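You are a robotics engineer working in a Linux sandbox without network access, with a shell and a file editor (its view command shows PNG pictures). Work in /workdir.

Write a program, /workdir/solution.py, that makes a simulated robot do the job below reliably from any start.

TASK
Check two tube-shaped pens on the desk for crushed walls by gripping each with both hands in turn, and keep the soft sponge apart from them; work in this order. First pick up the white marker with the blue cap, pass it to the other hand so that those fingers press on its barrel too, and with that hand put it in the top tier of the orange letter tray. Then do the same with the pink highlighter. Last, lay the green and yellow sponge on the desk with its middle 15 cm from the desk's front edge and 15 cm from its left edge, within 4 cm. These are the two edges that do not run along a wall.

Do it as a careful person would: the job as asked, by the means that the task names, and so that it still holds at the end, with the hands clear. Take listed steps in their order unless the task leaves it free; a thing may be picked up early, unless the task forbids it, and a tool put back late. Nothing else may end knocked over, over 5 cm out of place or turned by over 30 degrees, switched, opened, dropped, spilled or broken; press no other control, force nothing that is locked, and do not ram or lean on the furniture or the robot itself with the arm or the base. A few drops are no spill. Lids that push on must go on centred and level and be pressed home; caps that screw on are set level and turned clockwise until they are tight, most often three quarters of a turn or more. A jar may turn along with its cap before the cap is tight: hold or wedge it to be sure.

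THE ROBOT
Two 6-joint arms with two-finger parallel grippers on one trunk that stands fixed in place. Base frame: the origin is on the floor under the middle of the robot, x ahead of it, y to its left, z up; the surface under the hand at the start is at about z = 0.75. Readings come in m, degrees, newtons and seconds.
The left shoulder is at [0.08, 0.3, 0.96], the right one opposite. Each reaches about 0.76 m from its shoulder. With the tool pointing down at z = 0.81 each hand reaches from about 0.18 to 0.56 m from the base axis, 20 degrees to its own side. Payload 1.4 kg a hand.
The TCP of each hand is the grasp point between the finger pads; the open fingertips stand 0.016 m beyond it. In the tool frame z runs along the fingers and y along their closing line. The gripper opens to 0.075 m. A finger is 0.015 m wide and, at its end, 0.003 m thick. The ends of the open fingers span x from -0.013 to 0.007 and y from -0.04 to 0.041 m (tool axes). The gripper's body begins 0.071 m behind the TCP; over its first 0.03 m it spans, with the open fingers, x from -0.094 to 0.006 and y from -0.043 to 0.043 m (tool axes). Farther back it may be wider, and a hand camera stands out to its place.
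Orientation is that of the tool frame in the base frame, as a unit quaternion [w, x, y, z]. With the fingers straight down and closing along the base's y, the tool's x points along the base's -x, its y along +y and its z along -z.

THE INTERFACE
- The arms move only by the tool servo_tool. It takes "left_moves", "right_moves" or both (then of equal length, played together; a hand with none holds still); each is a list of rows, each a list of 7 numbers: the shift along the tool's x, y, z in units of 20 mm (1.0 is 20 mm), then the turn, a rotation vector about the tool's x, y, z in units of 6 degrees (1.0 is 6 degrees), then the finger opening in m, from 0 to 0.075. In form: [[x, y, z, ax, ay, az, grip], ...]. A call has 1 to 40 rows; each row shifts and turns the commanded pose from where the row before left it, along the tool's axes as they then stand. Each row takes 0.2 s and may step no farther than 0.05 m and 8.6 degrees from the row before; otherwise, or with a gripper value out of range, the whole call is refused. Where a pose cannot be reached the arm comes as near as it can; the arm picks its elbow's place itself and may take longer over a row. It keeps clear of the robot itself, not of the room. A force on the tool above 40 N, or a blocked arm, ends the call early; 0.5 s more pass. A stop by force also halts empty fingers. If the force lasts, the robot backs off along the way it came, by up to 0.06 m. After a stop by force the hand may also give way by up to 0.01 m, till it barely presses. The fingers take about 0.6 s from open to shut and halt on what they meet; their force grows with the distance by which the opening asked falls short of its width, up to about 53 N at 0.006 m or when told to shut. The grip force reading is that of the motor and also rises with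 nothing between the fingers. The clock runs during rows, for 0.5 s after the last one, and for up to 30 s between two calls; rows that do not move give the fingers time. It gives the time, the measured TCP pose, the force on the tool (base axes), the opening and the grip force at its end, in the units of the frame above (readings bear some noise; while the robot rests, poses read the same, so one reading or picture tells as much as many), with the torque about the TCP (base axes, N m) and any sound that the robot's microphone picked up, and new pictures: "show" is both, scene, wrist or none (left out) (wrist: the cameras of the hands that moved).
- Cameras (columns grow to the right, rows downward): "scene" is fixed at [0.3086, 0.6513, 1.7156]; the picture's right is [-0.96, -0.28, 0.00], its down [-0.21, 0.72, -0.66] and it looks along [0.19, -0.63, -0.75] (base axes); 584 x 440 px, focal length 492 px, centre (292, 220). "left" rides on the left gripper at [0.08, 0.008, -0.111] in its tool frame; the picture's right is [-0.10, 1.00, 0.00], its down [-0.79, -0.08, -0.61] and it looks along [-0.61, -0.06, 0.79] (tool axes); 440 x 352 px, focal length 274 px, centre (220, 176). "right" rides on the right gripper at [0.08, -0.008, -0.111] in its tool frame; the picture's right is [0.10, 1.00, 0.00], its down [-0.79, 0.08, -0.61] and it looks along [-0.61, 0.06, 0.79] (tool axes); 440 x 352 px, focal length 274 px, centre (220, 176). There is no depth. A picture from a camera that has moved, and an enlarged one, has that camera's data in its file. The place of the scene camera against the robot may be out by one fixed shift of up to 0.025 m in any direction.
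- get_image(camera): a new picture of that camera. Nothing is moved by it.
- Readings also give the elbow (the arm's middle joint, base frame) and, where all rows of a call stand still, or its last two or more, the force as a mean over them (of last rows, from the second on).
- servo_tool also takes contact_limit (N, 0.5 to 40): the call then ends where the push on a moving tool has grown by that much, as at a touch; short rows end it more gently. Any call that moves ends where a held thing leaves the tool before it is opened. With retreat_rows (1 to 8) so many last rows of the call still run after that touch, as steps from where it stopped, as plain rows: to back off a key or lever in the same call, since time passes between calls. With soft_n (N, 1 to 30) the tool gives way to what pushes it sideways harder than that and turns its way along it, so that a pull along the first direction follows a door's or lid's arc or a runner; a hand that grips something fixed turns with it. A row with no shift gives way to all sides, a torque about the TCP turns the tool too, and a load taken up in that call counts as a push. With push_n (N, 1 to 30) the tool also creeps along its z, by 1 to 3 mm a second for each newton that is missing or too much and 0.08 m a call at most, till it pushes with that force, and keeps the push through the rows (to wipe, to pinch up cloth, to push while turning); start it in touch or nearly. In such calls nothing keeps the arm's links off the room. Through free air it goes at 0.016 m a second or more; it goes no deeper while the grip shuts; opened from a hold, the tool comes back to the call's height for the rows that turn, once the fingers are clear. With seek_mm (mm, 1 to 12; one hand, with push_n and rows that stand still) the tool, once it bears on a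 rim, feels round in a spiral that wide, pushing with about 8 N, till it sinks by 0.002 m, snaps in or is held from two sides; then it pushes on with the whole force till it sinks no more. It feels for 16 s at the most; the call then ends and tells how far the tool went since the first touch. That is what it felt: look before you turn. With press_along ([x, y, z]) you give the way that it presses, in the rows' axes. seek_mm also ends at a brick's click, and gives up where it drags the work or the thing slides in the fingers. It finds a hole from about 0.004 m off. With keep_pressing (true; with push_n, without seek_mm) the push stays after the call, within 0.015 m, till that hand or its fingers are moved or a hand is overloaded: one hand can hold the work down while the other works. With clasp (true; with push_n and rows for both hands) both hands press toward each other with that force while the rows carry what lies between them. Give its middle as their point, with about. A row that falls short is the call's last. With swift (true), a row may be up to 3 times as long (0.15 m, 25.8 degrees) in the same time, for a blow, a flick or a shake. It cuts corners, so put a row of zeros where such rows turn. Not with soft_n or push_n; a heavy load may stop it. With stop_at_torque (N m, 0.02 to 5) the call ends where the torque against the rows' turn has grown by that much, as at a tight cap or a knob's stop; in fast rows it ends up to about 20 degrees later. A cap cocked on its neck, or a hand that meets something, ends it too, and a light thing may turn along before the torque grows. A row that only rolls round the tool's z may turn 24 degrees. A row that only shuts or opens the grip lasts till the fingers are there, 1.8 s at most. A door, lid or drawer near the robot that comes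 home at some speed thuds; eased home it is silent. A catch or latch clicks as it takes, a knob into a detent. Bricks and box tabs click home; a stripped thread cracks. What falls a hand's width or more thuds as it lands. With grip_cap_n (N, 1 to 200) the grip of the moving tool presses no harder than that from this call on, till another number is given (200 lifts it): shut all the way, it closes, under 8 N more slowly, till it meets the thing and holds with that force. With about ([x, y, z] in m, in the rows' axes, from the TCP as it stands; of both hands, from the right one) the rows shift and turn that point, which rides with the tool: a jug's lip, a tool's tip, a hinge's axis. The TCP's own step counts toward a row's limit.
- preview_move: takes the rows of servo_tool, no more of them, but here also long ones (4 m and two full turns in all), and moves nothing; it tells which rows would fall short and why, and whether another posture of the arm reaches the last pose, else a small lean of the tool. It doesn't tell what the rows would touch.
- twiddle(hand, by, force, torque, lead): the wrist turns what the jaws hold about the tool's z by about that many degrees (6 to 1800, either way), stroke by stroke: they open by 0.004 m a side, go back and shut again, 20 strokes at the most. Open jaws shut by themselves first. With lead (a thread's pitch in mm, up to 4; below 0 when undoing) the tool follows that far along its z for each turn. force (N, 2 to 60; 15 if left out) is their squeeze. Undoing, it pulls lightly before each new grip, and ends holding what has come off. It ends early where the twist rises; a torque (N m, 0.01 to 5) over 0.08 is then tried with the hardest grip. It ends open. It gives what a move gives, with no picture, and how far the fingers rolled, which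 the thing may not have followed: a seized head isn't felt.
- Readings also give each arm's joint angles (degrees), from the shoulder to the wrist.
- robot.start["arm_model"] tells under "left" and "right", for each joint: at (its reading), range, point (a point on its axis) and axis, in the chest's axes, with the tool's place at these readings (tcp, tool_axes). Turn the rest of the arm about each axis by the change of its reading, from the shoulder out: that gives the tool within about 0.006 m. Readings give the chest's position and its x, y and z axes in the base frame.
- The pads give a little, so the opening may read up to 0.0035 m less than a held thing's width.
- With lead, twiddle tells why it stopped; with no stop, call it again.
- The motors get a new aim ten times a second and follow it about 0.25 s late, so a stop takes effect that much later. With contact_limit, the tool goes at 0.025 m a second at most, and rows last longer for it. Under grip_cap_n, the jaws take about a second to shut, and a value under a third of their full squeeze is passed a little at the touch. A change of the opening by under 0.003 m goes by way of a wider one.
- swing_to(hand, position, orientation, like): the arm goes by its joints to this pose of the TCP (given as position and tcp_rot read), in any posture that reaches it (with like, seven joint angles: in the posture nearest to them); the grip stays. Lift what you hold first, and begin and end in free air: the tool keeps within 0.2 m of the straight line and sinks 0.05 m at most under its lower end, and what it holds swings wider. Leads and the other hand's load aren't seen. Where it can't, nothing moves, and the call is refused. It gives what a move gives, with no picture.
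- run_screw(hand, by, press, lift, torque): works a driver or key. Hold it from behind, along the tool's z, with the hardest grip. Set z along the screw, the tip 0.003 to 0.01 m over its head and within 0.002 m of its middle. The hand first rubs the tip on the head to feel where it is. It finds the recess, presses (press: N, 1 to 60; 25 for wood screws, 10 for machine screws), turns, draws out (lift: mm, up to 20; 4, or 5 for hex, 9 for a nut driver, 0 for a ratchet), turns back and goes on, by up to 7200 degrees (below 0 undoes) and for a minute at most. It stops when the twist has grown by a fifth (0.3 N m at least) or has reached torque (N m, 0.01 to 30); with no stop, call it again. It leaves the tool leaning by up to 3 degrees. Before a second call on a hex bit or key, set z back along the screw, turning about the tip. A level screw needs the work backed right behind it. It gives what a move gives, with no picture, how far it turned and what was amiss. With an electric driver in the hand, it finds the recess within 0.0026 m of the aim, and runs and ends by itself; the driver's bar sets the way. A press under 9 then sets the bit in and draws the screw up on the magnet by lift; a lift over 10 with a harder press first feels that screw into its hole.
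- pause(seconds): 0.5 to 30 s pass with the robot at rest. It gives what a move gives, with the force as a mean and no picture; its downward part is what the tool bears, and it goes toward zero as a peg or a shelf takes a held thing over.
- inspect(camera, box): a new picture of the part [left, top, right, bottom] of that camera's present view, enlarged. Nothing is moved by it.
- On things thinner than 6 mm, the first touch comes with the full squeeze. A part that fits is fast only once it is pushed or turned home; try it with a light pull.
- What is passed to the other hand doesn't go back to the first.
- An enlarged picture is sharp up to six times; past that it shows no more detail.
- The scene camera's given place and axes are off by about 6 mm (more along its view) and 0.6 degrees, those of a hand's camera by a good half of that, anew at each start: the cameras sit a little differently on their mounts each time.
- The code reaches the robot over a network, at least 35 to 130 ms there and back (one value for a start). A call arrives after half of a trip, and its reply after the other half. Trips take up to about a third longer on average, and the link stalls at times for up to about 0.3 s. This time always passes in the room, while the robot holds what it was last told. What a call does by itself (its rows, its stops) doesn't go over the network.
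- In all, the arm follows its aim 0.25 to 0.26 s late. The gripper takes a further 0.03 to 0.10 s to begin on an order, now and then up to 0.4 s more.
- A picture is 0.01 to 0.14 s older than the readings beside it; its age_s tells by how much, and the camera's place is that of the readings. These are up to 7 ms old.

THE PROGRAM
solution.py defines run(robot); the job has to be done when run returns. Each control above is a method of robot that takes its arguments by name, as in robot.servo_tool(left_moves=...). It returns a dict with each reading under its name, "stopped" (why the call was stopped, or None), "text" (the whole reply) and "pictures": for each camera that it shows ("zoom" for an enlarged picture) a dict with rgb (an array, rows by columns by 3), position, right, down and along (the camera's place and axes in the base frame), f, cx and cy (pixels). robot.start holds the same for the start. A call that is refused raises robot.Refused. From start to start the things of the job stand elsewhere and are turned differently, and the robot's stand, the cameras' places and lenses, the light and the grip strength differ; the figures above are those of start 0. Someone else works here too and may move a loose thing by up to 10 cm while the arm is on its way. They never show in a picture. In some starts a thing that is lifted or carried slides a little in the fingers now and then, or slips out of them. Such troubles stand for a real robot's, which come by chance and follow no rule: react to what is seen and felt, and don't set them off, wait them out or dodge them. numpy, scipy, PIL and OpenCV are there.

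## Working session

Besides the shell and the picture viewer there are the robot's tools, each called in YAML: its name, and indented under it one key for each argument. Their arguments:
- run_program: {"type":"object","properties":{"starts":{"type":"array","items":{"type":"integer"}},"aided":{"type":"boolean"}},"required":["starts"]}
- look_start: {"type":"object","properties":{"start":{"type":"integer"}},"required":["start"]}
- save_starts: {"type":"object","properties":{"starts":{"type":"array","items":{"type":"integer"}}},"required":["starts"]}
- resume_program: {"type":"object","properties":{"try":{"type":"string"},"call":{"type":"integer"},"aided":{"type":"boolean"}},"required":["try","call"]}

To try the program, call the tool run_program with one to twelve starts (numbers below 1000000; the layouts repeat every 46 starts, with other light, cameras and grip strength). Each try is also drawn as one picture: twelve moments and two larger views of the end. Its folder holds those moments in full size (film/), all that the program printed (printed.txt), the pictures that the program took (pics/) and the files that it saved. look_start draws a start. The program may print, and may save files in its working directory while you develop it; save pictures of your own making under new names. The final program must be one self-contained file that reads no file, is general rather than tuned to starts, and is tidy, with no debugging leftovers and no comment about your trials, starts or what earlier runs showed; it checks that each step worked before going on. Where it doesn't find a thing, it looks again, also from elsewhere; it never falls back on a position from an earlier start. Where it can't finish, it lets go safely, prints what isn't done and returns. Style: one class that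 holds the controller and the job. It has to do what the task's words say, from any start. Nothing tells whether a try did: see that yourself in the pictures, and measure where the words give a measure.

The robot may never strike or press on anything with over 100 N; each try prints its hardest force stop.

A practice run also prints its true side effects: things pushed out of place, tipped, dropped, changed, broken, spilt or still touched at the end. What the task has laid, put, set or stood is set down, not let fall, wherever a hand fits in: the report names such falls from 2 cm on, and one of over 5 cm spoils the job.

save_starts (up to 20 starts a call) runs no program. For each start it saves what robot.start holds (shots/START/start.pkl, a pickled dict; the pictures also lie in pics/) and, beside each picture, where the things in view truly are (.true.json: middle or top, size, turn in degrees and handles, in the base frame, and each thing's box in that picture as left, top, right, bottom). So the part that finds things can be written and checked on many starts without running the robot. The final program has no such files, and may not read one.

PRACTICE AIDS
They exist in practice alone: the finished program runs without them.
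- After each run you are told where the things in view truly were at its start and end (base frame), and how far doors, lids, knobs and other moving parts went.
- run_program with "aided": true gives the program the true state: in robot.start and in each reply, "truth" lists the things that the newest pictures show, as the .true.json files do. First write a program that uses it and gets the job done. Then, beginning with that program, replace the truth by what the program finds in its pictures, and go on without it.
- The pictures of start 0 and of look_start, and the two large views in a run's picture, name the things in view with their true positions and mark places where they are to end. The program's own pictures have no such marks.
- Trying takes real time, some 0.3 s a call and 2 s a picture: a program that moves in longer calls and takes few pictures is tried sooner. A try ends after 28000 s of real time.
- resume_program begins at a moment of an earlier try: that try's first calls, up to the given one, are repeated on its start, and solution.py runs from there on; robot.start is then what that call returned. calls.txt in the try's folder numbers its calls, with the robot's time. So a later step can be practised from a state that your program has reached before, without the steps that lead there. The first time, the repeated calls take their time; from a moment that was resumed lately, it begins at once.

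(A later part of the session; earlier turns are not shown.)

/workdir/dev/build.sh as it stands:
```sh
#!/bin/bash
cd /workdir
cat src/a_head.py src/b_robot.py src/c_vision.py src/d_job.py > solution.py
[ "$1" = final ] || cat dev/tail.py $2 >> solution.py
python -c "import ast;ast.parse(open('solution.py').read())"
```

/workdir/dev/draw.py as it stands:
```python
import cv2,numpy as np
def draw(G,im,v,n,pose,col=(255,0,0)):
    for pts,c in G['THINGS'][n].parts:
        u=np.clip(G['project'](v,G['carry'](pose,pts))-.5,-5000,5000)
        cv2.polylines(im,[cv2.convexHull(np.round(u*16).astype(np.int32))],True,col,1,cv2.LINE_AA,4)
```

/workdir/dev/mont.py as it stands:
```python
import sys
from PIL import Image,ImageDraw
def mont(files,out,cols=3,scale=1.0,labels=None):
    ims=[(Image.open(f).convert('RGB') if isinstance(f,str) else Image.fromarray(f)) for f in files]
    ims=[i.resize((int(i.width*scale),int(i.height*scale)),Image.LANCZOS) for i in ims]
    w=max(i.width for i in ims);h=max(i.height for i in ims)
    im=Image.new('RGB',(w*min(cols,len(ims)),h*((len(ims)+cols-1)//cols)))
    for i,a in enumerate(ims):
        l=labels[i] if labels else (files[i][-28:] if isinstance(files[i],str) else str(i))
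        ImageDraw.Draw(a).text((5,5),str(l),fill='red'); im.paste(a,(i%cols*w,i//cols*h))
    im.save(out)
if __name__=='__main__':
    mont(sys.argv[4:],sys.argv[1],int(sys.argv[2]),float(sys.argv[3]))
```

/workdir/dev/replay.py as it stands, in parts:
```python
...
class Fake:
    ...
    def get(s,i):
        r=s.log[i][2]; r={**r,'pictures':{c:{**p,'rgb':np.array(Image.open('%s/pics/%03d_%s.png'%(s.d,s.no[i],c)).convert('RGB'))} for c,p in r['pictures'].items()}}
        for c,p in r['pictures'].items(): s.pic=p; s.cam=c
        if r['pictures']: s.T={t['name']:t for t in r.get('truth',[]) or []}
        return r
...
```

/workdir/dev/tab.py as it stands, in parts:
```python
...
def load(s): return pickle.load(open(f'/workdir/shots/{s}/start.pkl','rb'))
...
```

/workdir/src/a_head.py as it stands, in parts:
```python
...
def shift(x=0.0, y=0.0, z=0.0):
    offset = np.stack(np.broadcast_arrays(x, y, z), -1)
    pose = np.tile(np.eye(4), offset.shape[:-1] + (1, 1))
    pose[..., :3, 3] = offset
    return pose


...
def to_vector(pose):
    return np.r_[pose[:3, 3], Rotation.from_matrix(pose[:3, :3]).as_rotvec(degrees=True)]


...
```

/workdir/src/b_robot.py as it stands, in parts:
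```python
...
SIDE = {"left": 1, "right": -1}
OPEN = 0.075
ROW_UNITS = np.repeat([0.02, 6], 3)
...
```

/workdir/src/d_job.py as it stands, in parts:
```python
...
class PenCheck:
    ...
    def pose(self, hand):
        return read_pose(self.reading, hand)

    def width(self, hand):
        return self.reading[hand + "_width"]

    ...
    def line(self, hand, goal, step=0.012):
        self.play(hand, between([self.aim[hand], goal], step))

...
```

run_program:
  starts: [8,17,18,19,21,22,23,25]
  aided: true

```text
start 8: the program ran to its end; ended at 344 s after 156 calls; force stops 0; side effects: none; picture: runs/017_start8/film.png
truly, at the start (base frame, m): marker pen middle [0.434, -0.098, 0.759], turned -88.0 degrees; third letter tray top [0.784, 0.23, 0.934], turned -46.0 degrees; highlighter middle [0.372, -0.225, 0.758], turned 121.0 degrees; sponge middle [0.453, 0.028, 0.766]; eraser middle [0.396, -0.368, 0.756], turned -45.0 degrees; lower front tray link middle [0.648, 0.097, 0.825], turned to 0.0 degrees (shut 0.0, open 39.0); upper front tray link middle [0.701, 0.149, 0.914], turned to 0.0 degrees (shut 0.0, open 39.0); three-tier letter tray middle [0.678, 0.126, 0.784], turned -46.0 degrees; second tray tier middle [0.747, 0.193, 0.856], turned to 0.0 degrees (shut 0.0, open 39.0); lower rear tray link middle [0.77, 0.217, 0.825], turned to 0.0 degrees (shut 0.0, open 39.0); third tray tier middle [0.8, 0.246, 0.945], turned to 0.0 degrees (shut 0.0, open 39.0); upper rear tray link middle [0.823, 0.269, 0.914], turned to 0.0 degrees (shut 0.0, open 39.0); voucher file cover middle [0.818, -0.282, 0.752], turned to -0.0 degrees (shut 101.0, open 0.0)
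truly, at the end (base frame, m): marker pen middle [0.775, 0.141, 0.944], turned 15.0 degrees; third letter tray top [0.784, 0.23, 0.934], turned -46.0 degrees; highlighter middle [0.744, 0.186, 0.943], turned 34.0 degrees; sponge middle [0.308, -0.218, 0.766]; eraser middle [0.396, -0.368, 0.756], turned -45.0 degrees
truly, parts that move: lower front tray link turns from 0 (shut) to 39 (open) degrees: 0 at the start, 0 to 0 on the way, 0 at the end; upper front tray link turns from 0 (shut) to 39 (open) degrees: 0 at the start, 0 to 0 on the way, 0 at the end; second tray tier turns from 0 (shut) to 39 (open) degrees: 0 at the start, 0 to 0 on the way, 0 at the end; lower rear tray link turns from 0 (shut) to 39 (open) degrees: 0 at the start, 0 to 0 on the way, 0 at the end; third tray tier turns from 0 (shut) to 39 (open) degrees: 0 at the start, 0 to 0 on the way, 0 at the end; upper rear tray link turns from 0 (shut) to 39 (open) degrees: 0 at the start, 0 to 0 on the way, 0 at the end; voucher file cover turns from 101 (shut) to 0 (open) degrees: -0 at the start, -0 to -0 on the way, -0 at the end; bill file cover turns from 101 (shut) to 0 (open) degrees: -0 at the start, -0 to -0 on the way, -0 at the end
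Trouble in passing the highlighter into the top tier: the highlighter has left the hand
All done.

start 17: the program ran to its end; ended at 269 s after 126 calls; force stops 0; side effects: none; picture: runs/017_start17/film.png
truly, at the start (base frame, m): marker pen middle [0.548, -0.241, 0.759], turned -136.0 degrees; third letter tray top [0.782, 0.114, 0.934], turned -46.0 degrees; highlighter middle [0.508, -0.378, 0.758], turned 14.0 degrees; sponge middle [0.473, -0.12, 0.766]; eraser middle [0.394, -0.483, 0.756], turned -45.0 degrees; lower front tray link middle [0.647, -0.019, 0.825], turned to 0.0 degrees (shut 0.0, open 39.0); upper front tray link middle [0.7, 0.033, 0.914], turned to 0.0 degrees (shut 0.0, open 39.0); second tray tier middle [0.745, 0.077, 0.856], turned to 0.0 degrees (shut 0.0, open 39.0); three-tier letter tray middle [0.676, 0.01, 0.784], turned -46.0 degrees; lower rear tray link middle [0.769, 0.101, 0.825], turned to 0.0 degrees (shut 0.0, open 39.0); third tray tier middle [0.798, 0.13, 0.945], turned to 0.0 degrees (shut 0.0, open 39.0); voucher file cover middle [0.818, -0.353, 0.752], turned to -0.0 degrees (shut 101.0, open 0.0)
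truly, at the end (base frame, m): marker pen middle [0.742, 0.032, 0.942], turned 11.0 degrees; third letter tray top [0.782, 0.114, 0.934], turned -46.0 degrees; highlighter middle [0.735, 0.069, 0.942], turned 13.0 degrees; sponge middle [0.325, -0.289, 0.766]; desk top top [0.894, -0.377, 0.75], turned -45.0 degrees; eraser middle [0.394, -0.483, 0.756], turned -45.0 degrees
truly, parts that move: lower front tray link turns from 0 (shut) to 39 (open) degrees: 0 at the start, 0 to 0 on the way, 0 at the end; upper front tray link turns from 0 (shut) to 39 (open) degrees: 0 at the start, 0 to 0 on the way, 0 at the end; second tray tier turns from 0 (shut) to 39 (open) degrees: 0 at the start, 0 to 0 on the way, 0 at the end; lower rear tray link turns from 0 (shut) to 39 (open) degrees: 0 at the start, 0 to 0 on the way, 0 at the end; third tray tier turns from 0 (shut) to 39 (open) degrees: 0 at the start, 0 to 0 on the way, 0 at the end; voucher file cover turns from 101 (shut) to 0 (open) degrees: -0 at the start, -0 to -0 on the way, -0 at the end; upper rear tray link turns from 0 (shut) to 39 (open) degrees: 0 at the start, 0 to 0 on the way, 0 at the end; bill file cover turns from 101 (shut) to 0 (open) degrees: -0 at the start, -0 to -0 on the way, -0 at the end
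All done.

start 18: the program ran to its end; ended at 922 s after 344 calls; force stops 0; side effects: sponge tipped; sponge on the floor; sponge was dropped, not set down; picture: runs/017_start18/film.png
truly, at the start (base frame, m): marker pen middle [0.547, -0.233, 0.759], turned 139.0 degrees; third letter tray top [0.77, 0.101, 0.934], turned -46.0 degrees; highlighter middle [0.429, -0.311, 0.758], turned -140.0 degrees; sponge middle [0.438, -0.1, 0.766]; desk top top [0.894, -0.377, 0.75], turned -45.0 degrees; eraser middle [0.381, -0.496, 0.756], turned -45.0 degrees; lower front tray link middle [0.634, -0.032, 0.825], turned to 0.0 degrees (shut 0.0, open 39.0); upper front tray link middle [0.687, 0.02, 0.914], turned to 0.0 degrees (shut 0.0, open 39.0); second tray tier middle [0.733, 0.065, 0.856], turned to 0.0 degrees (shut 0.0, open 39.0); three-tier letter tray middle [0.663, -0.003, 0.784], turned -46.0 degrees; lower rear tray link middle [0.756, 0.088, 0.825], turned to 0.0 degrees (shut 0.0, open 39.0); third tray tier middle [0.786, 0.117, 0.945], turned to 0.0 degrees (shut 0.0, open 39.0); upper rear tray link middle [0.809, 0.14, 0.914], turned to 0.0 degrees (shut 0.0, open 39.0); voucher file cover middle [0.818, -0.353, 0.752], turned to -0.0 degrees (shut 101.0, open 0.0)
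truly, at the end (base frame, m): marker pen middle [0.732, 0.026, 0.942], turned 13.0 degrees; third letter tray top [0.77, 0.101, 0.934], turned -46.0 degrees; highlighter middle [0.716, 0.069, 0.942], turned 15.0 degrees; sponge middle [-0.03, -0.301, 0.047]; desk top top [0.894, -0.377, 0.75], turned -45.0 degrees; eraser middle [0.381, -0.496, 0.756], turned -45.0 degrees
truly, parts that move: lower front tray link turns from 0 (shut) to 39 (open) degrees: 0 at the start, 0 to 0 on the way, 0 at the end; upper front tray link turns from 0 (shut) to 39 (open) degrees: 0 at the start, 0 to 0 on the way, 0 at the end; second tray tier turns from 0 (shut) to 39 (open) degrees: 0 at the start, 0 to 0 on the way, 0 at the end; lower rear tray link turns from 0 (shut) to 39 (open) degrees: 0 at the start, 0 to 0 on the way, 0 at the end; third tray tier turns from 0 (shut) to 39 (open) degrees: 0 at the start, 0 to 0 on the way, 0 at the end; upper rear tray link turns from 0 (shut) to 39 (open) degrees: 0 at the start, 0 to 0 on the way, 0 at the end; voucher file cover turns from 101 (shut) to 0 (open) degrees: -0 at the start, -0 to -0 on the way, -0 at the end; bill file cover turns from 101 (shut) to 0 (open) degrees: -0 at the start, -0 to -0 on the way, -0 at the end
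Trouble in laying the sponge at its place: stopped in row 3 (right hand): the held thing left the tool; the commanded pose is now the measured one
Trouble in laying the sponge at its place: the sponge wasn't found
Trouble in laying the sponge at its place: the sponge wasn't found
Trouble in laying the sponge at its place: the sponge wasn't found
Trouble in laying the sponge at its place: the sponge wasn't found
Trouble in laying the sponge at its place: the sponge wasn't found
Trouble in laying the sponge at its place: the sponge wasn't found
Trouble in laying the sponge at its place: the sponge wasn't found
Trouble in laying the sponge at its place: the sponge wasn't found
Trouble in laying the sponge at its place: the sponge wasn't found
Not done: laying the sponge at its place

start 19: the program ran to its end; ended at 287 s after 138 calls; force stops 0; side effects: none; picture: runs/017_start19/film.png
truly, at the start (base frame, m): marker pen middle [0.467, -0.124, 0.759], turned 38.0 degrees; third letter tray top [0.797, 0.2, 0.934], turned -46.0 degrees; highlighter middle [0.447, -0.334, 0.758], turned -32.0 degrees; sponge middle [0.416, 0.003, 0.766]; desk top top [0.929, -0.271, 0.75], turned -45.0 degrees; eraser middle [0.409, -0.397, 0.756], turned -45.0 degrees; lower front tray link middle [0.662, 0.066, 0.825], turned to 0.0 degrees (shut 0.0, open 39.0); upper front tray link middle [0.715, 0.119, 0.914], turned to 0.0 degrees (shut 0.0, open 39.0); three-tier letter tray middle [0.691, 0.095, 0.784], turned -46.0 degrees; second tray tier middle [0.76, 0.163, 0.856], turned to 0.0 degrees (shut 0.0, open 39.0); lower rear tray link middle [0.784, 0.186, 0.825], turned to 0.0 degrees (shut 0.0, open 39.0); third tray tier middle [0.813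, 0.215, 0.945], turned to 0.0 degrees (shut 0.0, open 39.0); upper rear tray link middle [0.837, 0.238, 0.914], turned to 0.0 degrees (shut 0.0, open 39.0)
truly, at the end (base frame, m): marker pen middle [0.766, 0.116, 0.942], turned 4.0 degrees; third letter tray top [0.797, 0.2, 0.934], turned -46.0 degrees; highlighter middle [0.757, 0.187, 0.943], turned 21.0 degrees; sponge middle [0.362, -0.18, 0.766]; desk top top [0.929, -0.271, 0.75], turned -45.0 degrees; eraser middle [0.409, -0.397, 0.756], turned -45.0 degrees
truly, parts that move: lower front tray link turns from 0 (shut) to 39 (open) degrees: 0 at the start, 0 to 0 on the way, 0 at the end; upper front tray link turns from 0 (shut) to 39 (open) degrees: 0 at the start, 0 to 0 on the way, 0 at the end; second tray tier turns from 0 (shut) to 39 (open) degrees: 0 at the start, 0 to 0 on the way, 0 at the end; lower rear tray link turns from 0 (shut) to 39 (open) degrees: 0 at the start, 0 to 0 on the way, 0 at the end; third tray tier turns from 0 (shut) to 39 (open) degrees: 0 at the start, 0 to 0 on the way, 0 at the end; upper rear tray link turns from 0 (shut) to 39 (open) degrees: 0 at the start, 0 to 0 on the way, 0 at the end; voucher file cover turns from 101 (shut) to 0 (open) degrees: -0 at the start, -0 to -0 on the way, -0 at the end; bill file cover turns from 101 (shut) to 0 (open) degrees: -0 at the start, -0 to -0 on the way, -0 at the end
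All done.

start 21: the program ran to its end; ended at 518 s after 278 calls; force stops 0; side effects: none; picture: runs/017_start21/film.png
truly, at the start (base frame, m): marker pen middle [0.49, -0.124, 0.759], turned -137.0 degrees; third letter tray top [0.808, 0.21, 0.934], turned -46.0 degrees; highlighter middle [0.392, -0.26, 0.758], turned 6.0 degrees; sponge middle [0.405, -0.019, 0.766]; desk top top [0.929, -0.271, 0.75], turned -45.0 degrees; eraser middle [0.419, -0.387, 0.756], turned -45.0 degrees; lower front tray link middle [0.672, 0.077, 0.825], turned to 0.0 degrees (shut 0.0, open 39.0); upper front tray link middle [0.726, 0.129, 0.914], turned to 0.0 degrees (shut 0.0, open 39.0); three-tier letter tray middle [0.702, 0.106, 0.784], turned -46.0 degrees; second tray tier middle [0.771, 0.174, 0.856], turned to 0.0 degrees (shut 0.0, open 39.0); lower rear tray link middle [0.794, 0.197, 0.825], turned to 0.0 degrees (shut 0.0, open 39.0); third tray tier middle [0.824, 0.226, 0.945], turned to 0.0 degrees (shut 0.0, open 39.0)
truly, at the end (base frame, m): marker pen middle [0.757, 0.151, 0.942], turned 19.0 degrees; third letter tray top [0.808, 0.21, 0.934], turned -46.0 degrees; highlighter middle [0.3, -0.199, 0.758], turned -66.0 degrees; sponge middle [0.405, -0.019, 0.766]; desk top top [0.929, -0.271, 0.75], turned -45.0 degrees; eraser middle [0.419, -0.387, 0.756], turned -45.0 degrees
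truly, parts that move: lower front tray link turns from 0 (shut) to 39 (open) degrees: 0 at the start, 0 to 0 on the way, 0 at the end; upper front tray link turns from 0 (shut) to 39 (open) degrees: 0 at the start, 0 to 0 on the way, 0 at the end; second tray tier turns from 0 (shut) to 39 (open) degrees: 0 at the start, 0 to 0 on the way, 0 at the end; lower rear tray link turns from 0 (shut) to 39 (open) degrees: 0 at the start, 0 to 0 on the way, 0 at the end; third tray tier turns from 0 (shut) to 39 (open) degrees: 0 at the start, 0 to 0 on the way, 0 at the end; voucher file cover turns from 101 (shut) to 0 (open) degrees: -0 at the start, -0 to -0 on the way, -0 at the end; upper rear tray link turns from 0 (shut) to 39 (open) degrees: 0 at the start, 0 to 0 on the way, 0 at the end; bill file cover turns from 101 (shut) to 0 (open) degrees: -0 at the start, -0 to -0 on the way, -0 at the end
Trouble in passing the highlighter into the top tier: the left hand missed the highlighter
Trouble in passing the highlighter into the top tier: no way to set the highlighter down
Trouble in passing the highlighter into the top tier: no way to set the highlighter down
Trouble in passing the highlighter into the top tier: the hand didn't get down on the highlighter
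Trouble in passing the highlighter into the top tier: the hand didn't get down on the highlighter
Trouble in passing the highlighter into the top tier: no way to grip the highlighter
Trouble in passing the highlighter into the top tier: no way to grip the highlighter
Not done: passing the highlighter into the top tier; finding the desk's edges; laying the sponge at its place

start 22: the program ran to its end; ended at 429 s after 185 calls; force stops 0; side effects: none; picture: runs/017_start22/film.png
truly, at the start (base frame, m): marker pen middle [0.519, -0.266, 0.759], turned -66.0 degrees; third letter tray top [0.712, 0.114, 0.934], turned -46.0 degrees; highlighter middle [0.25, -0.275, 0.758], turned 58.0 degrees; sponge middle [0.38, -0.087, 0.766]; desk top top [0.823, -0.377, 0.75], turned -45.0 degrees; lower front tray link middle [0.576, -0.019, 0.825], turned to 0.0 degrees (shut 0.0, open 39.0); upper front tray link middle [0.629, 0.033, 0.914], turned to 0.0 degrees (shut 0.0, open 39.0); second tray tier middle [0.675, 0.077, 0.856], turned to 0.0 degrees (shut 0.0, open 39.0); lower rear tray link middle [0.698, 0.101, 0.825], turned to 0.0 degrees (shut 0.0, open 39.0); three-tier letter tray middle [0.605, 0.01, 0.784], turned -46.0 degrees; third tray tier middle [0.728, 0.13, 0.945], turned to 0.0 degrees (shut 0.0, open 39.0); voucher file cover middle [0.748, -0.353, 0.752], turned to -0.0 degrees (shut 101.0, open 0.0); upper rear tray link middle [0.751, 0.153, 0.914], turned to 0.0 degrees (shut 0.0, open 39.0)
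truly, at the end (base frame, m): marker pen middle [0.42, -0.227, 0.76], turned -52.0 degrees; third letter tray top [0.76, 0.116, 0.934], turned -45.0 degrees; highlighter middle [0.25, -0.275, 0.758], turned 58.0 degrees; sponge middle [0.411, -0.142, 0.766]; desk top top [0.823, -0.377, 0.75], turned -45.0 degrees
truly, parts that move: lower front tray link turns from 0 (shut) to 39 (open) degrees: 0 at the start, 0 to 0.2 on the way, 0.2 at the end; upper front tray link turns from 0 (shut) to 39 (open) degrees: 0 at the start, 0 to 0.2 on the way, 0.2 at the end; second tray tier turns from 0 (shut) to 39 (open) degrees: 0 at the start, 0 to 0.2 on the way, 0.2 at the end; lower rear tray link turns from 0 (shut) to 39 (open) degrees: 0 at the start, 0 to 0.2 on the way, 0.2 at the end; third tray tier turns from 0 (shut) to 39 (open) degrees: 0 at the start, 0 to 0.2 on the way, 0.2 at the end; voucher file cover turns from 101 (shut) to 0 (open) degrees: -0 at the start, -0 to -0 on the way, -0 at the end; upper rear tray link turns from 0 (shut) to 39 (open) degrees: 0 at the start, 0 to 0.2 on the way, 0.2 at the end; voucher file spine turns from 90 (shut) to 0 (open) degrees: 0 at the start, 0 to 0 on the way, 0 at the end
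Trouble in passing the marker into the top tier: the left hand missed the marker
Trouble in passing the marker into the top tier: the left hand missed the marker
Trouble in passing the marker into the top tier: stopped in row 9 (left hand): the arm was blocked (hand on something outside); the commanded pose is now the measured one
Trouble in passing the marker into the top tier: stopped in row 7 (left hand): the arm was blocked (hand on something outside); the commanded pose is now the measured one
Trouble in passing the marker into the top tier: no way to grip the marker
Trouble in passing the marker into the top tier: no way to grip the marker
Trouble in passing the marker into the top tier: the marker isn't under the hand
Not done: passing the marker into the top tier; passing the highlighter into the top tier; finding the desk's edges; laying the sponge at its place

start 23: the program ran to its end; ended at 323 s after 152 calls; force stops 0; side effects: none; picture: runs/017_start23/film.png
truly, at the start (base frame, m): marker pen middle [0.518, -0.146, 0.759], turned 46.0 degrees; third letter tray top [0.777, 0.237, 0.934], turned -46.0 degrees; highlighter middle [0.288, -0.169, 0.758], turned -174.0 degrees; sponge middle [0.418, -0.013, 0.766]; eraser middle [0.388, -0.36, 0.756], turned -45.0 degrees; lower front tray link middle [0.641, 0.104, 0.825], turned to 0.0 degrees (shut 0.0, open 39.0); upper front tray link middle [0.694, 0.156, 0.914], turned to 0.0 degrees (shut 0.0, open 39.0); three-tier letter tray middle [0.67, 0.133, 0.784], turned -46.0 degrees; second tray tier middle [0.74, 0.201, 0.856], turned to 0.0 degrees (shut 0.0, open 39.0); lower rear tray link middle [0.763, 0.224, 0.825], turned to 0.0 degrees (shut 0.0, open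 39.0); third tray tier middle [0.793, 0.253, 0.945], turned to 0.0 degrees (shut 0.0, open 39.0); upper rear tray link middle [0.816, 0.276, 0.914], turned to 0.0 degrees (shut 0.0, open 39.0); voucher file cover middle [0.818, -0.282, 0.752], turned to -0.0 degrees (shut 101.0, open 0.0)
truly, at the end (base frame, m): marker pen middle [0.766, 0.149, 0.942], turned 20.0 degrees; third letter tray top [0.777, 0.237, 0.934], turned -46.0 degrees; highlighter middle [0.724, 0.205, 0.943], turned 29.0 degrees; sponge middle [0.313, -0.235, 0.766]; desk top top [0.894, -0.306, 0.75], turned -45.0 degrees; eraser middle [0.388, -0.36, 0.756], turned -45.0 degrees
truly, parts that move: lower front tray link turns from 0 (shut) to 39 (open) degrees: 0 at the start, 0 to 0 on the way, 0 at the end; upper front tray link turns from 0 (shut) to 39 (open) degrees: 0 at the start, 0 to 0 on the way, 0 at the end; second tray tier turns from 0 (shut) to 39 (open) degrees: 0 at the start, 0 to 0 on the way, 0 at the end; lower rear tray link turns from 0 (shut) to 39 (open) degrees: 0 at the start, 0 to 0 on the way, 0 at the end; third tray tier turns from 0 (shut) to 39 (open) degrees: 0 at the start, 0 to 0 on the way, 0 at the end; upper rear tray link turns from 0 (shut) to 39 (open) degrees: 0 at the start, 0 to 0 on the way, 0 at the end; voucher file cover turns from 101 (shut) to 0 (open) degrees: -0 at the start, -0 to -0 on the way, -0 at the end; bill file cover turns from 101 (shut) to 0 (open) degrees: -0 at the start, -0 to -0 on the way, -0 at the end
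All done.

start 25: the program ran to its end; ended at 283 s after 134 calls; force stops 0; side effects: none; picture: runs/017_start25/film.png
truly, at the start (base frame, m): marker pen middle [0.516, -0.164, 0.759], turned -42.0 degrees; third letter tray top [0.804, 0.28, 0.934], turned -46.0 degrees; highlighter middle [0.377, -0.165, 0.758], turned 81.0 degrees; sponge middle [0.419, 0.033, 0.766]; eraser middle [0.416, -0.317, 0.756], turned -45.0 degrees; lower front tray link middle [0.669, 0.147, 0.825], turned to 0.0 degrees (shut 0.0, open 39.0); upper front tray link middle [0.722, 0.199, 0.914], turned to 0.0 degrees (shut 0.0, open 39.0); three-tier letter tray middle [0.698, 0.176, 0.784], turned -46.0 degrees; second tray tier middle [0.767, 0.244, 0.856], turned to 0.0 degrees (shut 0.0, open 39.0); lower rear tray link middle [0.791, 0.267, 0.825], turned to 0.0 degrees (shut 0.0, open 39.0); third tray tier middle [0.82, 0.296, 0.945], turned to 0.0 degrees (shut 0.0, open 39.0)
truly, at the end (base frame, m): marker pen middle [0.779, 0.206, 0.942], turned 20.0 degrees; third letter tray top [0.804, 0.28, 0.934], turned -46.0 degrees; highlighter middle [0.782, 0.251, 0.943], turned 43.0 degrees; sponge middle [0.352, -0.196, 0.766]; desk top top [0.929, -0.271, 0.75], turned -45.0 degrees
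truly, parts that move: lower front tray link turns from 0 (shut) to 39 (open) degrees: 0 at the start, 0 to 0 on the way, 0 at the end; upper front tray link turns from 0 (shut) to 39 (open) degrees: 0 at the start, 0 to 0 on the way, 0 at the end; second tray tier turns from 0 (shut) to 39 (open) degrees: 0 at the start, 0 to 0 on the way, 0 at the end; lower rear tray link turns from 0 (shut) to 39 (open) degrees: 0 at the start, 0 to 0 on the way, 0 at the end; third tray tier turns from 0 (shut) to 39 (open) degrees: 0 at the start, 0 to 0 on the way, 0 at the end; voucher file cover turns from 101 (shut) to 0 (open) degrees: -0 at the start, -0 to -0 on the way, -0 at the end; upper rear tray link turns from 0 (shut) to 39 (open) degrees: 0 at the start, 0 to 0 on the way, 0 at the end; bill file cover turns from 101 (shut) to 0 (open) degrees: -0 at the start, -0 to -0 on the way, -0 at the end
All done.
```

```bash
cd /workdir && python dev/sum.py 017; cat > dev/tr.py <<'E'
"""tr.py RUN lo hi thing: truth of a thing and the moving hand per call"""
import sys,glob,pickle,numpy as np
d=sorted(glob.glob('/workdir/runs/*'+sys.argv[1]))[-1]; lo,hi=int(sys.argv[2]),int(sys.argv[3])
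L=pickle.load(open(d+'/log.pkl','rb'))
for i,(n,k,r) in enumerate(L):
    if not lo<=i<=hi: continue
    t=[t for t in r.get('truth') or [] if t['name'].startswith(sys.argv[4])]
    hs=[h for h in('left','right') if h+'_moves' in k]
    print(i,n[:5],k.get('camera',''),*['%s n%d t%s %s w%s f%s'%(h[0],len(k[h+'_moves']),r['clock'],r[h+'_position'],r[h+'_width'],r[h+'_gripper_force']) for h in hs],t and (t[0].get('centre',t[0].get('top')),t[0].get('yaw')),r.get('stopped') or '')
E
python dev/replay.py 017_start18 100 135 | head -30; python dev/tr.py 017_start18 112 128 sponge
```

```text
017_start8 L8 343s m[-68 -58  10] h[-59  -4   9] tray0 sponge[-21 -15  16] 
017_start17 L17 268s m[-86 -31   8] h[-65   0   8] tray0 sponge[-9 -3 16] 
017_start18 L18 921s m[-79 -28   8] h[-61  14   8] tray0 sponge[-249 -264 -703] [(114, 'stopped in row 3 (right hand): the held thing left the tool;'), (115, 'stopped (right hand): the held thing left the tool; the comm'), (116, 'stopped (right hand): the held thing left the tool; the comm')]
017_start19 L19 286s m[-81 -39   8] h[-38  18   9] tray0 sponge[-9  1 16] 
017_start21 L21 518s m[-78  -7   8] h[-650   59 -176] tray0 sponge[-94 144  16] 
017_start22 L22 429s m[-483   -2 -174] h[-637   84 -176] tray48 sponge[ -3 212  16] [(106, 'stopped in row 9 (left hand): the arm was blocked (hand on s'), (110, 'stopped in row 7 (left hand): the arm was blocked (hand on s')]
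017_start23 L23 322s m[-69 -56   8] h[-60  14   9] tray0 sponge[ -5 -23  16] 
017_start25 L25 283s m[-69 -36   8] h[-36  -6   9] tray0 sponge[ -5 -18  16] 
101 lay_sponge
102   search scene spon s0.97 v1.00 at [438 -96 766] 135 err [0 4 0]
103   search zoom spon s0.92 v1.00 at [437 -96 766] 135 err [0 4 0]
103 pick sponge right move
105   fit right spon s0.99 v0.99 d [ 3  8  6  0 -5  2] err [-8  0  6]
105   search right spon s0.95 v0.99 at [ 431 -102  766] 137 err [-6 -2  0]
107   fit right spon s0.99 v0.99 d [ 0 -1 -1  0 -5  0] err [-7  1  5]
109   fit right spon s0.99 v0.99 d [ 0  0 -1  0 -5  0] err [-7  1  4]
111   fit right spon s0.99 v0.99 d [ 0 -1 -1  0 -5  0] err [-6  1  4]
113   fit right spon s0.99 v0.98 d [-1 -1 -1  0 -5  0] err [-5  1  3]
114 take.grip r n3 [431 -97 769] lag [5 0 5] F[7 2 0] w56.3/4 stopped in row 3 (right hand): the held thing left the tool; the commanded pose is now the measured one 
116 PRINT Trouble in laying the sponge at its place: stopped in row 3 (right hand): the held thing left the tool; the commanded pose is now the measured one
118 lay_sponge
119   search scene spon s0.46 v1.00 at [ 126 -810  765] 107 err [ -10 -264 -193]
120   search zoom spon s0.00 v0.00
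123   search scene spon s0.00 v0.00
126   search scene spon s0.00 v0.00
128   search right spon s0.00 v0.00
130   search right spon s0.00 v0.00
132   search right spon s0.00 v0.00
134   search right spon s0.00 v0.00
112 servo  r n7 t244.3 [0.43, -0.0976, 0.7696] w0.075 f0.0 ([0.438, -0.1, 0.766], None) 
113 get_i right ([0.438, -0.1, 0.766], None) 
114 servo  r n3 t246.8 [0.4307, -0.0974, 0.7694] w0.0563 f4.0 ([0.437, -0.1, 0.766], None) stopped in row 3 (right hand): the held thing left the tool; the commanded pose is now the measured one
115 swing  ([0.438, -0.1, 0.766], None) stopped (right hand): the held thing left the tool; the commanded pose is now the measured one
116 swing  ([0.438, -0.1, 0.766], None) stopped (right hand): the held thing left the tool; the commanded pose is now the measured one
117 servo  r n3 t250.2 [0.4308, -0.0976, 0.7692] w0.0747 f0.0 ([0.438, -0.1, 0.766], None) 
118 servo  r n38 t258.7 [0.1419, -0.5291, 1.081] w0.0747 f0.0 ([0.134, -0.54, 1.058], None) 
119 get_i scene ([0.136, -0.546, 0.959], None) 
120 inspe scene ([0.151, -0.522, 0.05], None) 
121 servo  l n10 t262.0 [0.0191, 0.5394, 1.0809] w0.0338 f0.1 ([-0.03, -0.301, 0.047], None) 
122 servo  r n10 t264.7 [0.0197, -0.5362, 1.0794] w0.0747 f0.1 ([-0.03, -0.301, 0.047], None) 
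123 get_i scene ([-0.03, -0.301, 0.047], None) 
124 servo  l n26 t270.9 [0.3015, 0.3211, 1.0801] w0.0338 f0.1 ([-0.03, -0.301, 0.047], None) 
125 servo  r n26 t276.9 [0.303, -0.3211, 1.0808] w0.0747 f0.0 ([-0.03, -0.301, 0.047], None) 
126 get_i scene ([-0.03, -0.301, 0.047], None) 
127 servo  r n10 t279.8 [0.2336, -0.2966, 0.9592] w0.0747 f0.0 ([-0.03, -0.301, 0.047], None) 
128 get_i right ([-0.03, -0.301, 0.047], None) 
```

```bash
cd /workdir && python - <<'E'
import pickle
L=pickle.load(open('/workdir/runs/017_start18/log.pkl','rb'))
for i in (114,115,116,117):
    r=L[i][2]; print(i,r['clock'],r['right_width'],r['right_gripper_force'],r['right_contact_force'],[l for l in r['text'].split('\n') if not l.startswith(('left_','right_','chest','clock'))], [t for t in r['truth'] if t['name']=='sponge'])
import glob
for d in sorted(glob.glob('/workdir/runs/01[5-7]*')):
    L=pickle.load(open(d+'/log.pkl','rb')); o=[];p=[]
    for n,k,r in L:
        if n=='servo_tool' and 'right_moves' in k:
            if k['right_moves'][-1][6]==0.053: o.append('%.1f/%.1f'%(r['right_width']*1e3,r['right_gripper_force']))
            if k['right_moves'][-1][6]==0.0: p.append(r['right_gripper_force'])
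    print(d[-11:],max(p),*o[:8])
E
ls runs/017_start18/film; python dev/mont.py v/c.png 3 1.3 v/fits/109.png v/fits/111.png v/fits/113.png
```

```text
114 246.8 0.0563 4.0 [6.9, 2.4, -0.2] ["right joints allow a turn about the tool's z of: [50.0, -190.0]", 'stopped in row 3 (right hand): the held thing left the tool; the commanded pose is now the measured one'] [{'name': 'sponge', 'centre': [0.437, -0.1, 0.766], 'corners': [[0.49, -0.11, 0.753], [0.427, -0.047, 0.753], [0.385, -0.09, 0.779], [0.448, -0.153, 0.753]], 'top_z': 0.782}]
115 247.8 0.0563 3.3 [-2.4, -0.9, 0.1] ['stopped (right hand): the held thing left the tool; the commanded pose is now the measured one'] [{'name': 'sponge', 'centre': [0.438, -0.1, 0.766], 'corners': [[0.49, -0.11, 0.753], [0.427, -0.047, 0.753], [0.385, -0.09, 0.779], [0.448, -0.153, 0.753]], 'top_z': 0.782}]
116 248.7 0.0565 3.7 [0.4, 0.1, -0.3] ['stopped (right hand): the held thing left the tool; the commanded pose is now the measured one'] [{'name': 'sponge', 'centre': [0.438, -0.1, 0.766], 'corners': [[0.49, -0.11, 0.753], [0.427, -0.047, 0.753], [0.385, -0.09, 0.779], [0.448, -0.152, 0.753]], 'top_z': 0.782}]
117 250.2 0.0747 0.0 [-0.3, 0.4, -0.7] ["right joints allow a turn about the tool's z of: [50.0, -190.0]"] [{'name': 'sponge', 'centre': [0.438, -0.1, 0.766], 'corners': [[0.491, -0.11, 0.753], [0.427, -0.047, 0.753], [0.385, -0.089, 0.779], [0.448, -0.153, 0.767]], 'top_z': 0.782}]
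/015_start2 51.8 53.7/4.6 53.7/4.6 53.7/4.2 53.7/4.9 53.7/4.4 53.7/4.8 53.8/4.8 53.9/5.6
015_start34 55.4 53.6/5.0 53.3/4.3 53.3/4.9 53.3/4.7 53.3/4.5 53.6/4.6 53.6/4.5 53.6/4.9
/015_start4 54.4 53.6/5.2 53.6/5.2 53.6/4.2 53.6/4.7 53.6/5.4 53.6/5.0 53.9/5.9
/015_start5 58.4 53.6/5.4 53.6/5.5 53.6/5.5 53.6/5.5 53.6/5.4 53.6/5.4 53.6/6.2
/015_start6 59.5 53.6/6.4 53.6/5.5 53.6/6.1 53.6/5.3 53.6/5.4 53.6/5.5 53.6/5.8
/015_start9 59.4 53.8/6.0 53.6/5.8 53.6/5.6 53.6/5.3 53.8/5.4 53.8/5.8 53.8/6.6
016_start10 55.2 53.6/5.9 53.5/5.1 53.5/5.0 53.5/4.9 53.6/5.4 53.6/5.9 53.6/5.6
016_start11 54.7 53.6/5.5 53.6/5.8 53.6/5.4 53.6/5.3 53.6/5.5 53.6/5.9 53.6/6.4
016_start12 55.5 53.7/6.5 53.7/5.8 53.7/5.5 53.7/5.7 53.7/6.2 53.7/6.3 53.7/6.4
016_start13 58.3 53.6/5.2 53.6/4.8 53.6/4.7 53.6/5.1 53.6/5.2 53.6/4.9 53.7/5.5
016_start14 58.6 53.8/5.2 53.6/5.6 53.6/5.5 53.6/5.6 53.6/5.5 53.8/5.7 53.8/6.0 53.8/6.0
016_start15 52.5 53.6/5.6 53.6/5.2 53.6/5.0 53.6/5.2 53.8/5.4 53.6/5.5 53.3/4.5
016_start16 58.4 53.6/5.8 53.6/5.7 53.6/6.0 53.6/5.8 53.6/6.1 53.6/6.1 53.8/5.8
/016_start8 56.2
017_start17 53.9 53.8/5.5 53.8/5.5 53.8/5.3 53.8/5.5 53.8/5.8 54.0/6.2 54.0/6.0
017_start18 51.3 56.3/4.0
017_start19 57.3 53.6/5.4 53.6/5.1 53.6/4.9 53.6/5.8 53.6/5.2 53.6/5.4 53.6/6.0 53.8/6.5
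017_start21 53.4
017_start22 59.5
017_start23 53.9 53.8/6.2 53.8/6.0 53.8/5.0 53.8/5.4 53.8/5.7 53.8/5.6 53.8/5.9 53.8/5.3
017_start25 54.3 53.6/4.9 53.6/5.4 53.6/4.3 53.6/4.8 53.6/5.1 53.6/4.8 53.6/4.9
/017_start8 56.3 53.6/5.8 53.4/5.1 53.4/5.0 53.4/5.7 53.4/5.7 53.4/4.9 53.4/5.3 53.4/4.8
00_0s.png
01_78s.png
02_114s.png
03_206s.png
04_338s.png
05_424s.png
06_530s.png
07_604s.png
08_707s.png
09_836s.png
10_854s.png
11_922s.png
```

View /workdir/v/c.png

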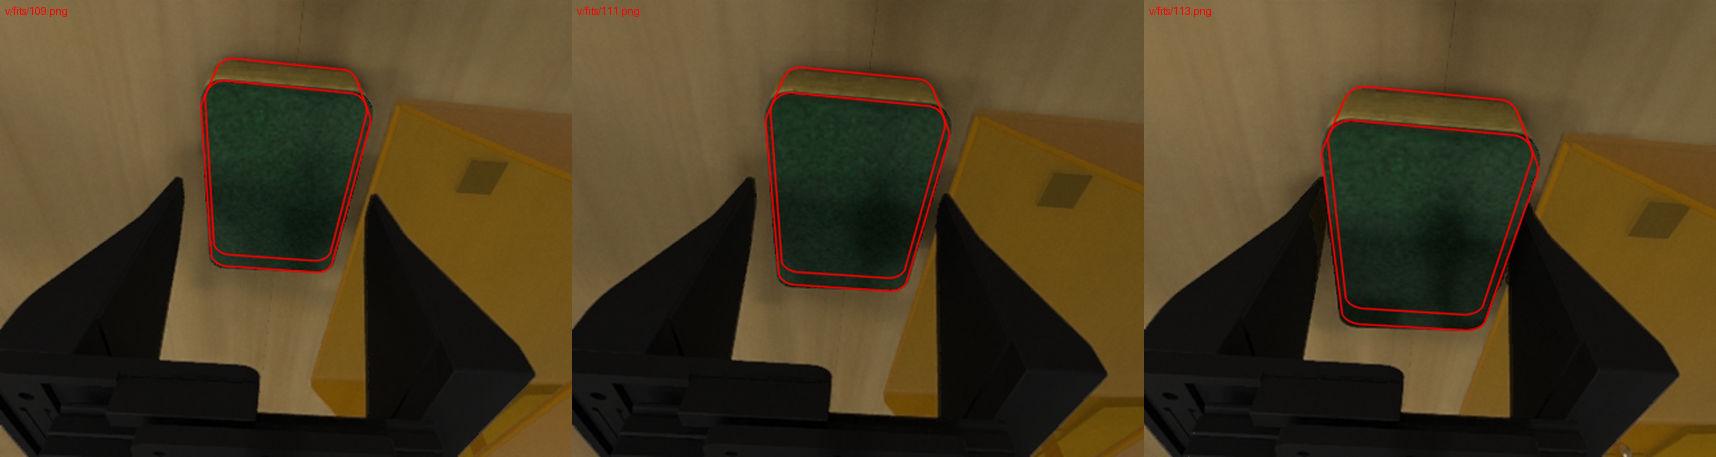

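```bash
cd /workdir && sed -n 112,119p runs/017_start18/calls.txt | cut -c1-150; cat > dev/xbase.py <<'E'

class X(PenCheck):
    def __init__(s, robot):
        s.robot=robot; s.reading=robot.start
        if 'right_position' not in s.reading: s.reading=robot.pause(seconds=0.5)
        s.aim={h:s.pose(h) for h in SIDE}; s.opening={h:round(min(s.width(h),OPEN),4) for h in SIDE}; s.load=None
    def play(s,hand,poses):
        part=[s.aim[hand],*poses]
        rows=[[*(to_vector(inv(a)@b)/ROW_UNITS).tolist(),s.opening[hand]] for a,b in zip(part,part[1:])]
        s.reading=r=s.robot.servo_tool(**{hand+'_moves':rows}); s.aim[hand]=part[-1]
        if r['stopped']: print(' STOP',r['stopped'][:70]); s.aim[hand]=s.pose(hand)
    def tell(s,tag,h='right',name='sponge',pic=True):
        r=s.robot.get_image(camera=h) if pic else s.reading
        t=[t for t in r.get('truth') or [] if t['name'].startswith(name)]
        print(tag,s.reading[h+'_position'],s.width(h),s.reading[h+'_gripper_force'],t and (t[0].get('centre'),t[0].get('top_z')))
E
cat dev/xbase.py > dev/x1.py; cat >> dev/x1.py <<'E'
def _run(robot):
    s=X(robot); h='right'; s.opening[h]=OPEN
    s.tell('open')
    for k in range(4):
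        s.line(h,shift(z=.015)@s.aim[h],.005); s.tell('up')
    robot.inspect(camera='scene',box=[120,160,340,330])
    robot.pause(seconds=5); s.tell('wait')
E
dev/build.sh dev dev/x1.py
```

```text
112 244.3 s servo_tool
113 244.4 s get_image
114 246.8 s servo_tool
115 247.8 s swing_to
116 248.7 s swing_to
117 250.2 s servo_tool
118 258.7 s servo_tool
119 258.8 s get_image
```

resume_program:
  try: "017_start18"
  call: 117
  aided: true

```text
start 18: the program ran to its end; ended at 262 s after 12 calls; force stops 0; side effects: none; picture: runs/018_start18/film.png
truly, at the start (base frame, m): marker pen middle [0.547, -0.233, 0.759], turned 139.0 degrees; third letter tray top [0.77, 0.101, 0.934], turned -46.0 degrees; highlighter middle [0.429, -0.311, 0.758], turned -140.0 degrees; sponge middle [0.438, -0.1, 0.766]; desk top top [0.894, -0.377, 0.75], turned -45.0 degrees; eraser middle [0.381, -0.496, 0.756], turned -45.0 degrees; lower front tray link middle [0.634, -0.032, 0.825], turned to 0.0 degrees (shut 0.0, open 39.0); upper front tray link middle [0.687, 0.02, 0.914], turned to 0.0 degrees (shut 0.0, open 39.0); second tray tier middle [0.733, 0.065, 0.856], turned to 0.0 degrees (shut 0.0, open 39.0); three-tier letter tray middle [0.663, -0.003, 0.784], turned -46.0 degrees; lower rear tray link middle [0.756, 0.088, 0.825], turned to 0.0 degrees (shut 0.0, open 39.0); third tray tier middle [0.786, 0.117, 0.945], turned to 0.0 degrees (shut 0.0, open 39.0); upper rear tray link middle [0.809, 0.14, 0.914], turned to 0.0 degrees (shut 0.0, open 39.0); voucher file cover middle [0.818, -0.353, 0.752], turned to -0.0 degrees (shut 101.0, open 0.0)
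truly, at the end (base frame, m): marker pen middle [0.732, 0.026, 0.942], turned 13.0 degrees; third letter tray top [0.77, 0.101, 0.934], turned -46.0 degrees; highlighter middle [0.716, 0.069, 0.942], turned 15.0 degrees; sponge middle [0.437, -0.1, 0.766]; desk top top [0.894, -0.377, 0.75], turned -45.0 degrees; lower front tray link middle [0.634, -0.032, 0.825], turned to 0.0 degrees (shut 0.0, open 39.0); three-tier letter tray middle [0.663, -0.003, 0.784], turned -46.0 degrees; upper front tray link middle [0.687, 0.02, 0.914], turned to 0.0 degrees (shut 0.0, open 39.0); second tray tier middle [0.733, 0.065, 0.856], turned to 0.0 degrees (shut 0.0, open 39.0); lower rear tray link middle [0.756, 0.088, 0.825], turned to 0.0 degrees (shut 0.0, open 39.0); eraser middle [0.381, -0.496, 0.756], turned -45.0 degrees; third tray tier middle [0.786, 0.117, 0.945], turned to 0.0 degrees (shut 0.0, open 39.0)
truly, parts that move: lower front tray link turns from 0 (shut) to 39 (open) degrees: 0 at the start, 0 to 0 on the way, 0 at the end; upper front tray link turns from 0 (shut) to 39 (open) degrees: 0 at the start, 0 to 0 on the way, 0 at the end; second tray tier turns from 0 (shut) to 39 (open) degrees: 0 at the start, 0 to 0 on the way, 0 at the end; lower rear tray link turns from 0 (shut) to 39 (open) degrees: 0 at the start, 0 to 0 on the way, 0 at the end; third tray tier turns from 0 (shut) to 39 (open) degrees: 0 at the start, 0 to 0 on the way, 0 at the end; upper rear tray link turns from 0 (shut) to 39 (open) degrees: 0 at the start, 0 to 0 on the way, 0 at the end; voucher file cover turns from 101 (shut) to 0 (open) degrees: -0 at the start, -0 to -0 on the way, -0 at the end; bill file cover turns from 101 (shut) to 0 (open) degrees: -0 at the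 start, -0 to -0 on the way, -0 at the end
open [0.431, -0.0978, 0.7692] 0.0747 0.0 ([0.438, -0.1, 0.766], 0.782)
up [0.4263, -0.0997, 0.7763] 0.0747 0.0 ([0.438, -0.1, 0.766], 0.782)
up [0.4268, -0.0999, 0.7909] 0.0747 0.2 ([0.437, -0.1, 0.766], 0.782)
up [0.4271, -0.0996, 0.8066] 0.0747 0.0 ([0.437, -0.1, 0.766], 0.782)
up [0.4266, -0.0989, 0.8209] 0.0747 0.2 ([0.437, -0.1, 0.766], 0.782)
wait [0.4266, -0.0989, 0.8209] 0.0747 0.2 ([0.437, -0.1, 0.766], 0.782)
```

```bash
cd /workdir && python - <<'E'
import pickle,numpy as np
L=pickle.load(open('/workdir/runs/017_start18/log.pkl','rb'))
rows=L[118][1]['right_moves']
print((np.array(rows)[:8,:6]*[20,20,20,6,6,6]).round(1))
open('/workdir/dev/x1.py','w').write(open('/workdir/dev/xbase.py').read()+'''
ROWS=%r
def _run(robot):
    s=X(robot); h='right'; s.opening[h]=OPEN
    s.reading=robot.servo_tool(right_moves=ROWS[:10]); s.tell('went')
    robot.inspect(camera='scene',box=[60,120,340,330])
'''%rows)
E
dev/build.sh dev dev/x1.py
```

```text
[[  0.1   0.1  -0.1   0.   -0.    0. ]
 [-18.5  -6.9 -13.2  -1.1  -0.6   0.8]
 [-18.2  -7.6 -13.   -1.1  -0.7   0.8]
 [-17.8  -8.3 -12.8  -1.   -0.7   0.8]
 [-17.5  -9.  -12.7  -1.   -0.8   0.8]
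 [-17.   -9.7 -12.5  -0.9  -0.9   0.8]
 [-16.6 -10.4 -12.3  -0.8  -1.    0.7]
 [-16.1 -11.  -12.1  -0.8  -1.    0.7]]
```

resume_program:
  try: "017_start18"
  call: 117
  aided: true

```text
start 18: the program ran to its end; ended at 253 s after 3 calls; force stops 0; side effects: none; picture: runs/019_start18/film.png
truly, at the start (base frame, m): marker pen middle [0.547, -0.233, 0.759], turned 139.0 degrees; third letter tray top [0.77, 0.101, 0.934], turned -46.0 degrees; highlighter middle [0.429, -0.311, 0.758], turned -140.0 degrees; sponge middle [0.438, -0.1, 0.766]; desk top top [0.894, -0.377, 0.75], turned -45.0 degrees; eraser middle [0.381, -0.496, 0.756], turned -45.0 degrees; lower front tray link middle [0.634, -0.032, 0.825], turned to 0.0 degrees (shut 0.0, open 39.0); upper front tray link middle [0.687, 0.02, 0.914], turned to 0.0 degrees (shut 0.0, open 39.0); second tray tier middle [0.733, 0.065, 0.856], turned to 0.0 degrees (shut 0.0, open 39.0); three-tier letter tray middle [0.663, -0.003, 0.784], turned -46.0 degrees; lower rear tray link middle [0.756, 0.088, 0.825], turned to 0.0 degrees (shut 0.0, open 39.0); third tray tier middle [0.786, 0.117, 0.945], turned to 0.0 degrees (shut 0.0, open 39.0); upper rear tray link middle [0.809, 0.14, 0.914], turned to 0.0 degrees (shut 0.0, open 39.0); voucher file cover middle [0.818, -0.353, 0.752], turned to -0.0 degrees (shut 101.0, open 0.0)
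truly, at the end (base frame, m): marker pen middle [0.732, 0.026, 0.942], turned 13.0 degrees; third letter tray top [0.77, 0.101, 0.934], turned -46.0 degrees; highlighter middle [0.716, 0.069, 0.942], turned 15.0 degrees; sponge middle [0.438, -0.109, 0.766]; desk top top [0.894, -0.377, 0.75], turned -45.0 degrees; eraser middle [0.381, -0.496, 0.756], turned -45.0 degrees; lower front tray link middle [0.634, -0.032, 0.825], turned to 0.0 degrees (shut 0.0, open 39.0); upper front tray link middle [0.687, 0.02, 0.914], turned to 0.0 degrees (shut 0.0, open 39.0); three-tier letter tray middle [0.663, -0.003, 0.784], turned -46.0 degrees; voucher file cover middle [0.818, -0.353, 0.752], turned to -0.0 degrees (shut 101.0, open 0.0); second tray tier middle [0.733, 0.065, 0.856], turned to 0.0 degrees (shut 0.0, open 39.0)
truly, parts that move: lower front tray link turns from 0 (shut) to 39 (open) degrees: 0 at the start, 0 to 0 on the way, 0 at the end; upper front tray link turns from 0 (shut) to 39 (open) degrees: 0 at the start, 0 to 0 on the way, 0 at the end; second tray tier turns from 0 (shut) to 39 (open) degrees: 0 at the start, 0 to 0 on the way, 0 at the end; lower rear tray link turns from 0 (shut) to 39 (open) degrees: 0 at the start, 0 to 0 on the way, 0 at the end; third tray tier turns from 0 (shut) to 39 (open) degrees: 0 at the start, 0 to 0 on the way, 0 at the end; upper rear tray link turns from 0 (shut) to 39 (open) degrees: 0 at the start, 0 to 0 on the way, 0 at the end; voucher file cover turns from 101 (shut) to 0 (open) degrees: -0 at the start, -0 to -0 on the way, -0 at the end
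went [0.4658, -0.2684, 0.8758] 0.0747 0.1 ([0.438, -0.109, 0.766], 0.782)
```

```bash
cd /workdir && ls runs/019_start18/pics | tail; python dev/mont.py v/c.png 2 1.3 $(ls runs/019_start18/pics/*.png | tail -2)
```

```text
146_right.json
146_right.png
147_zoom.json
147_zoom.png
```

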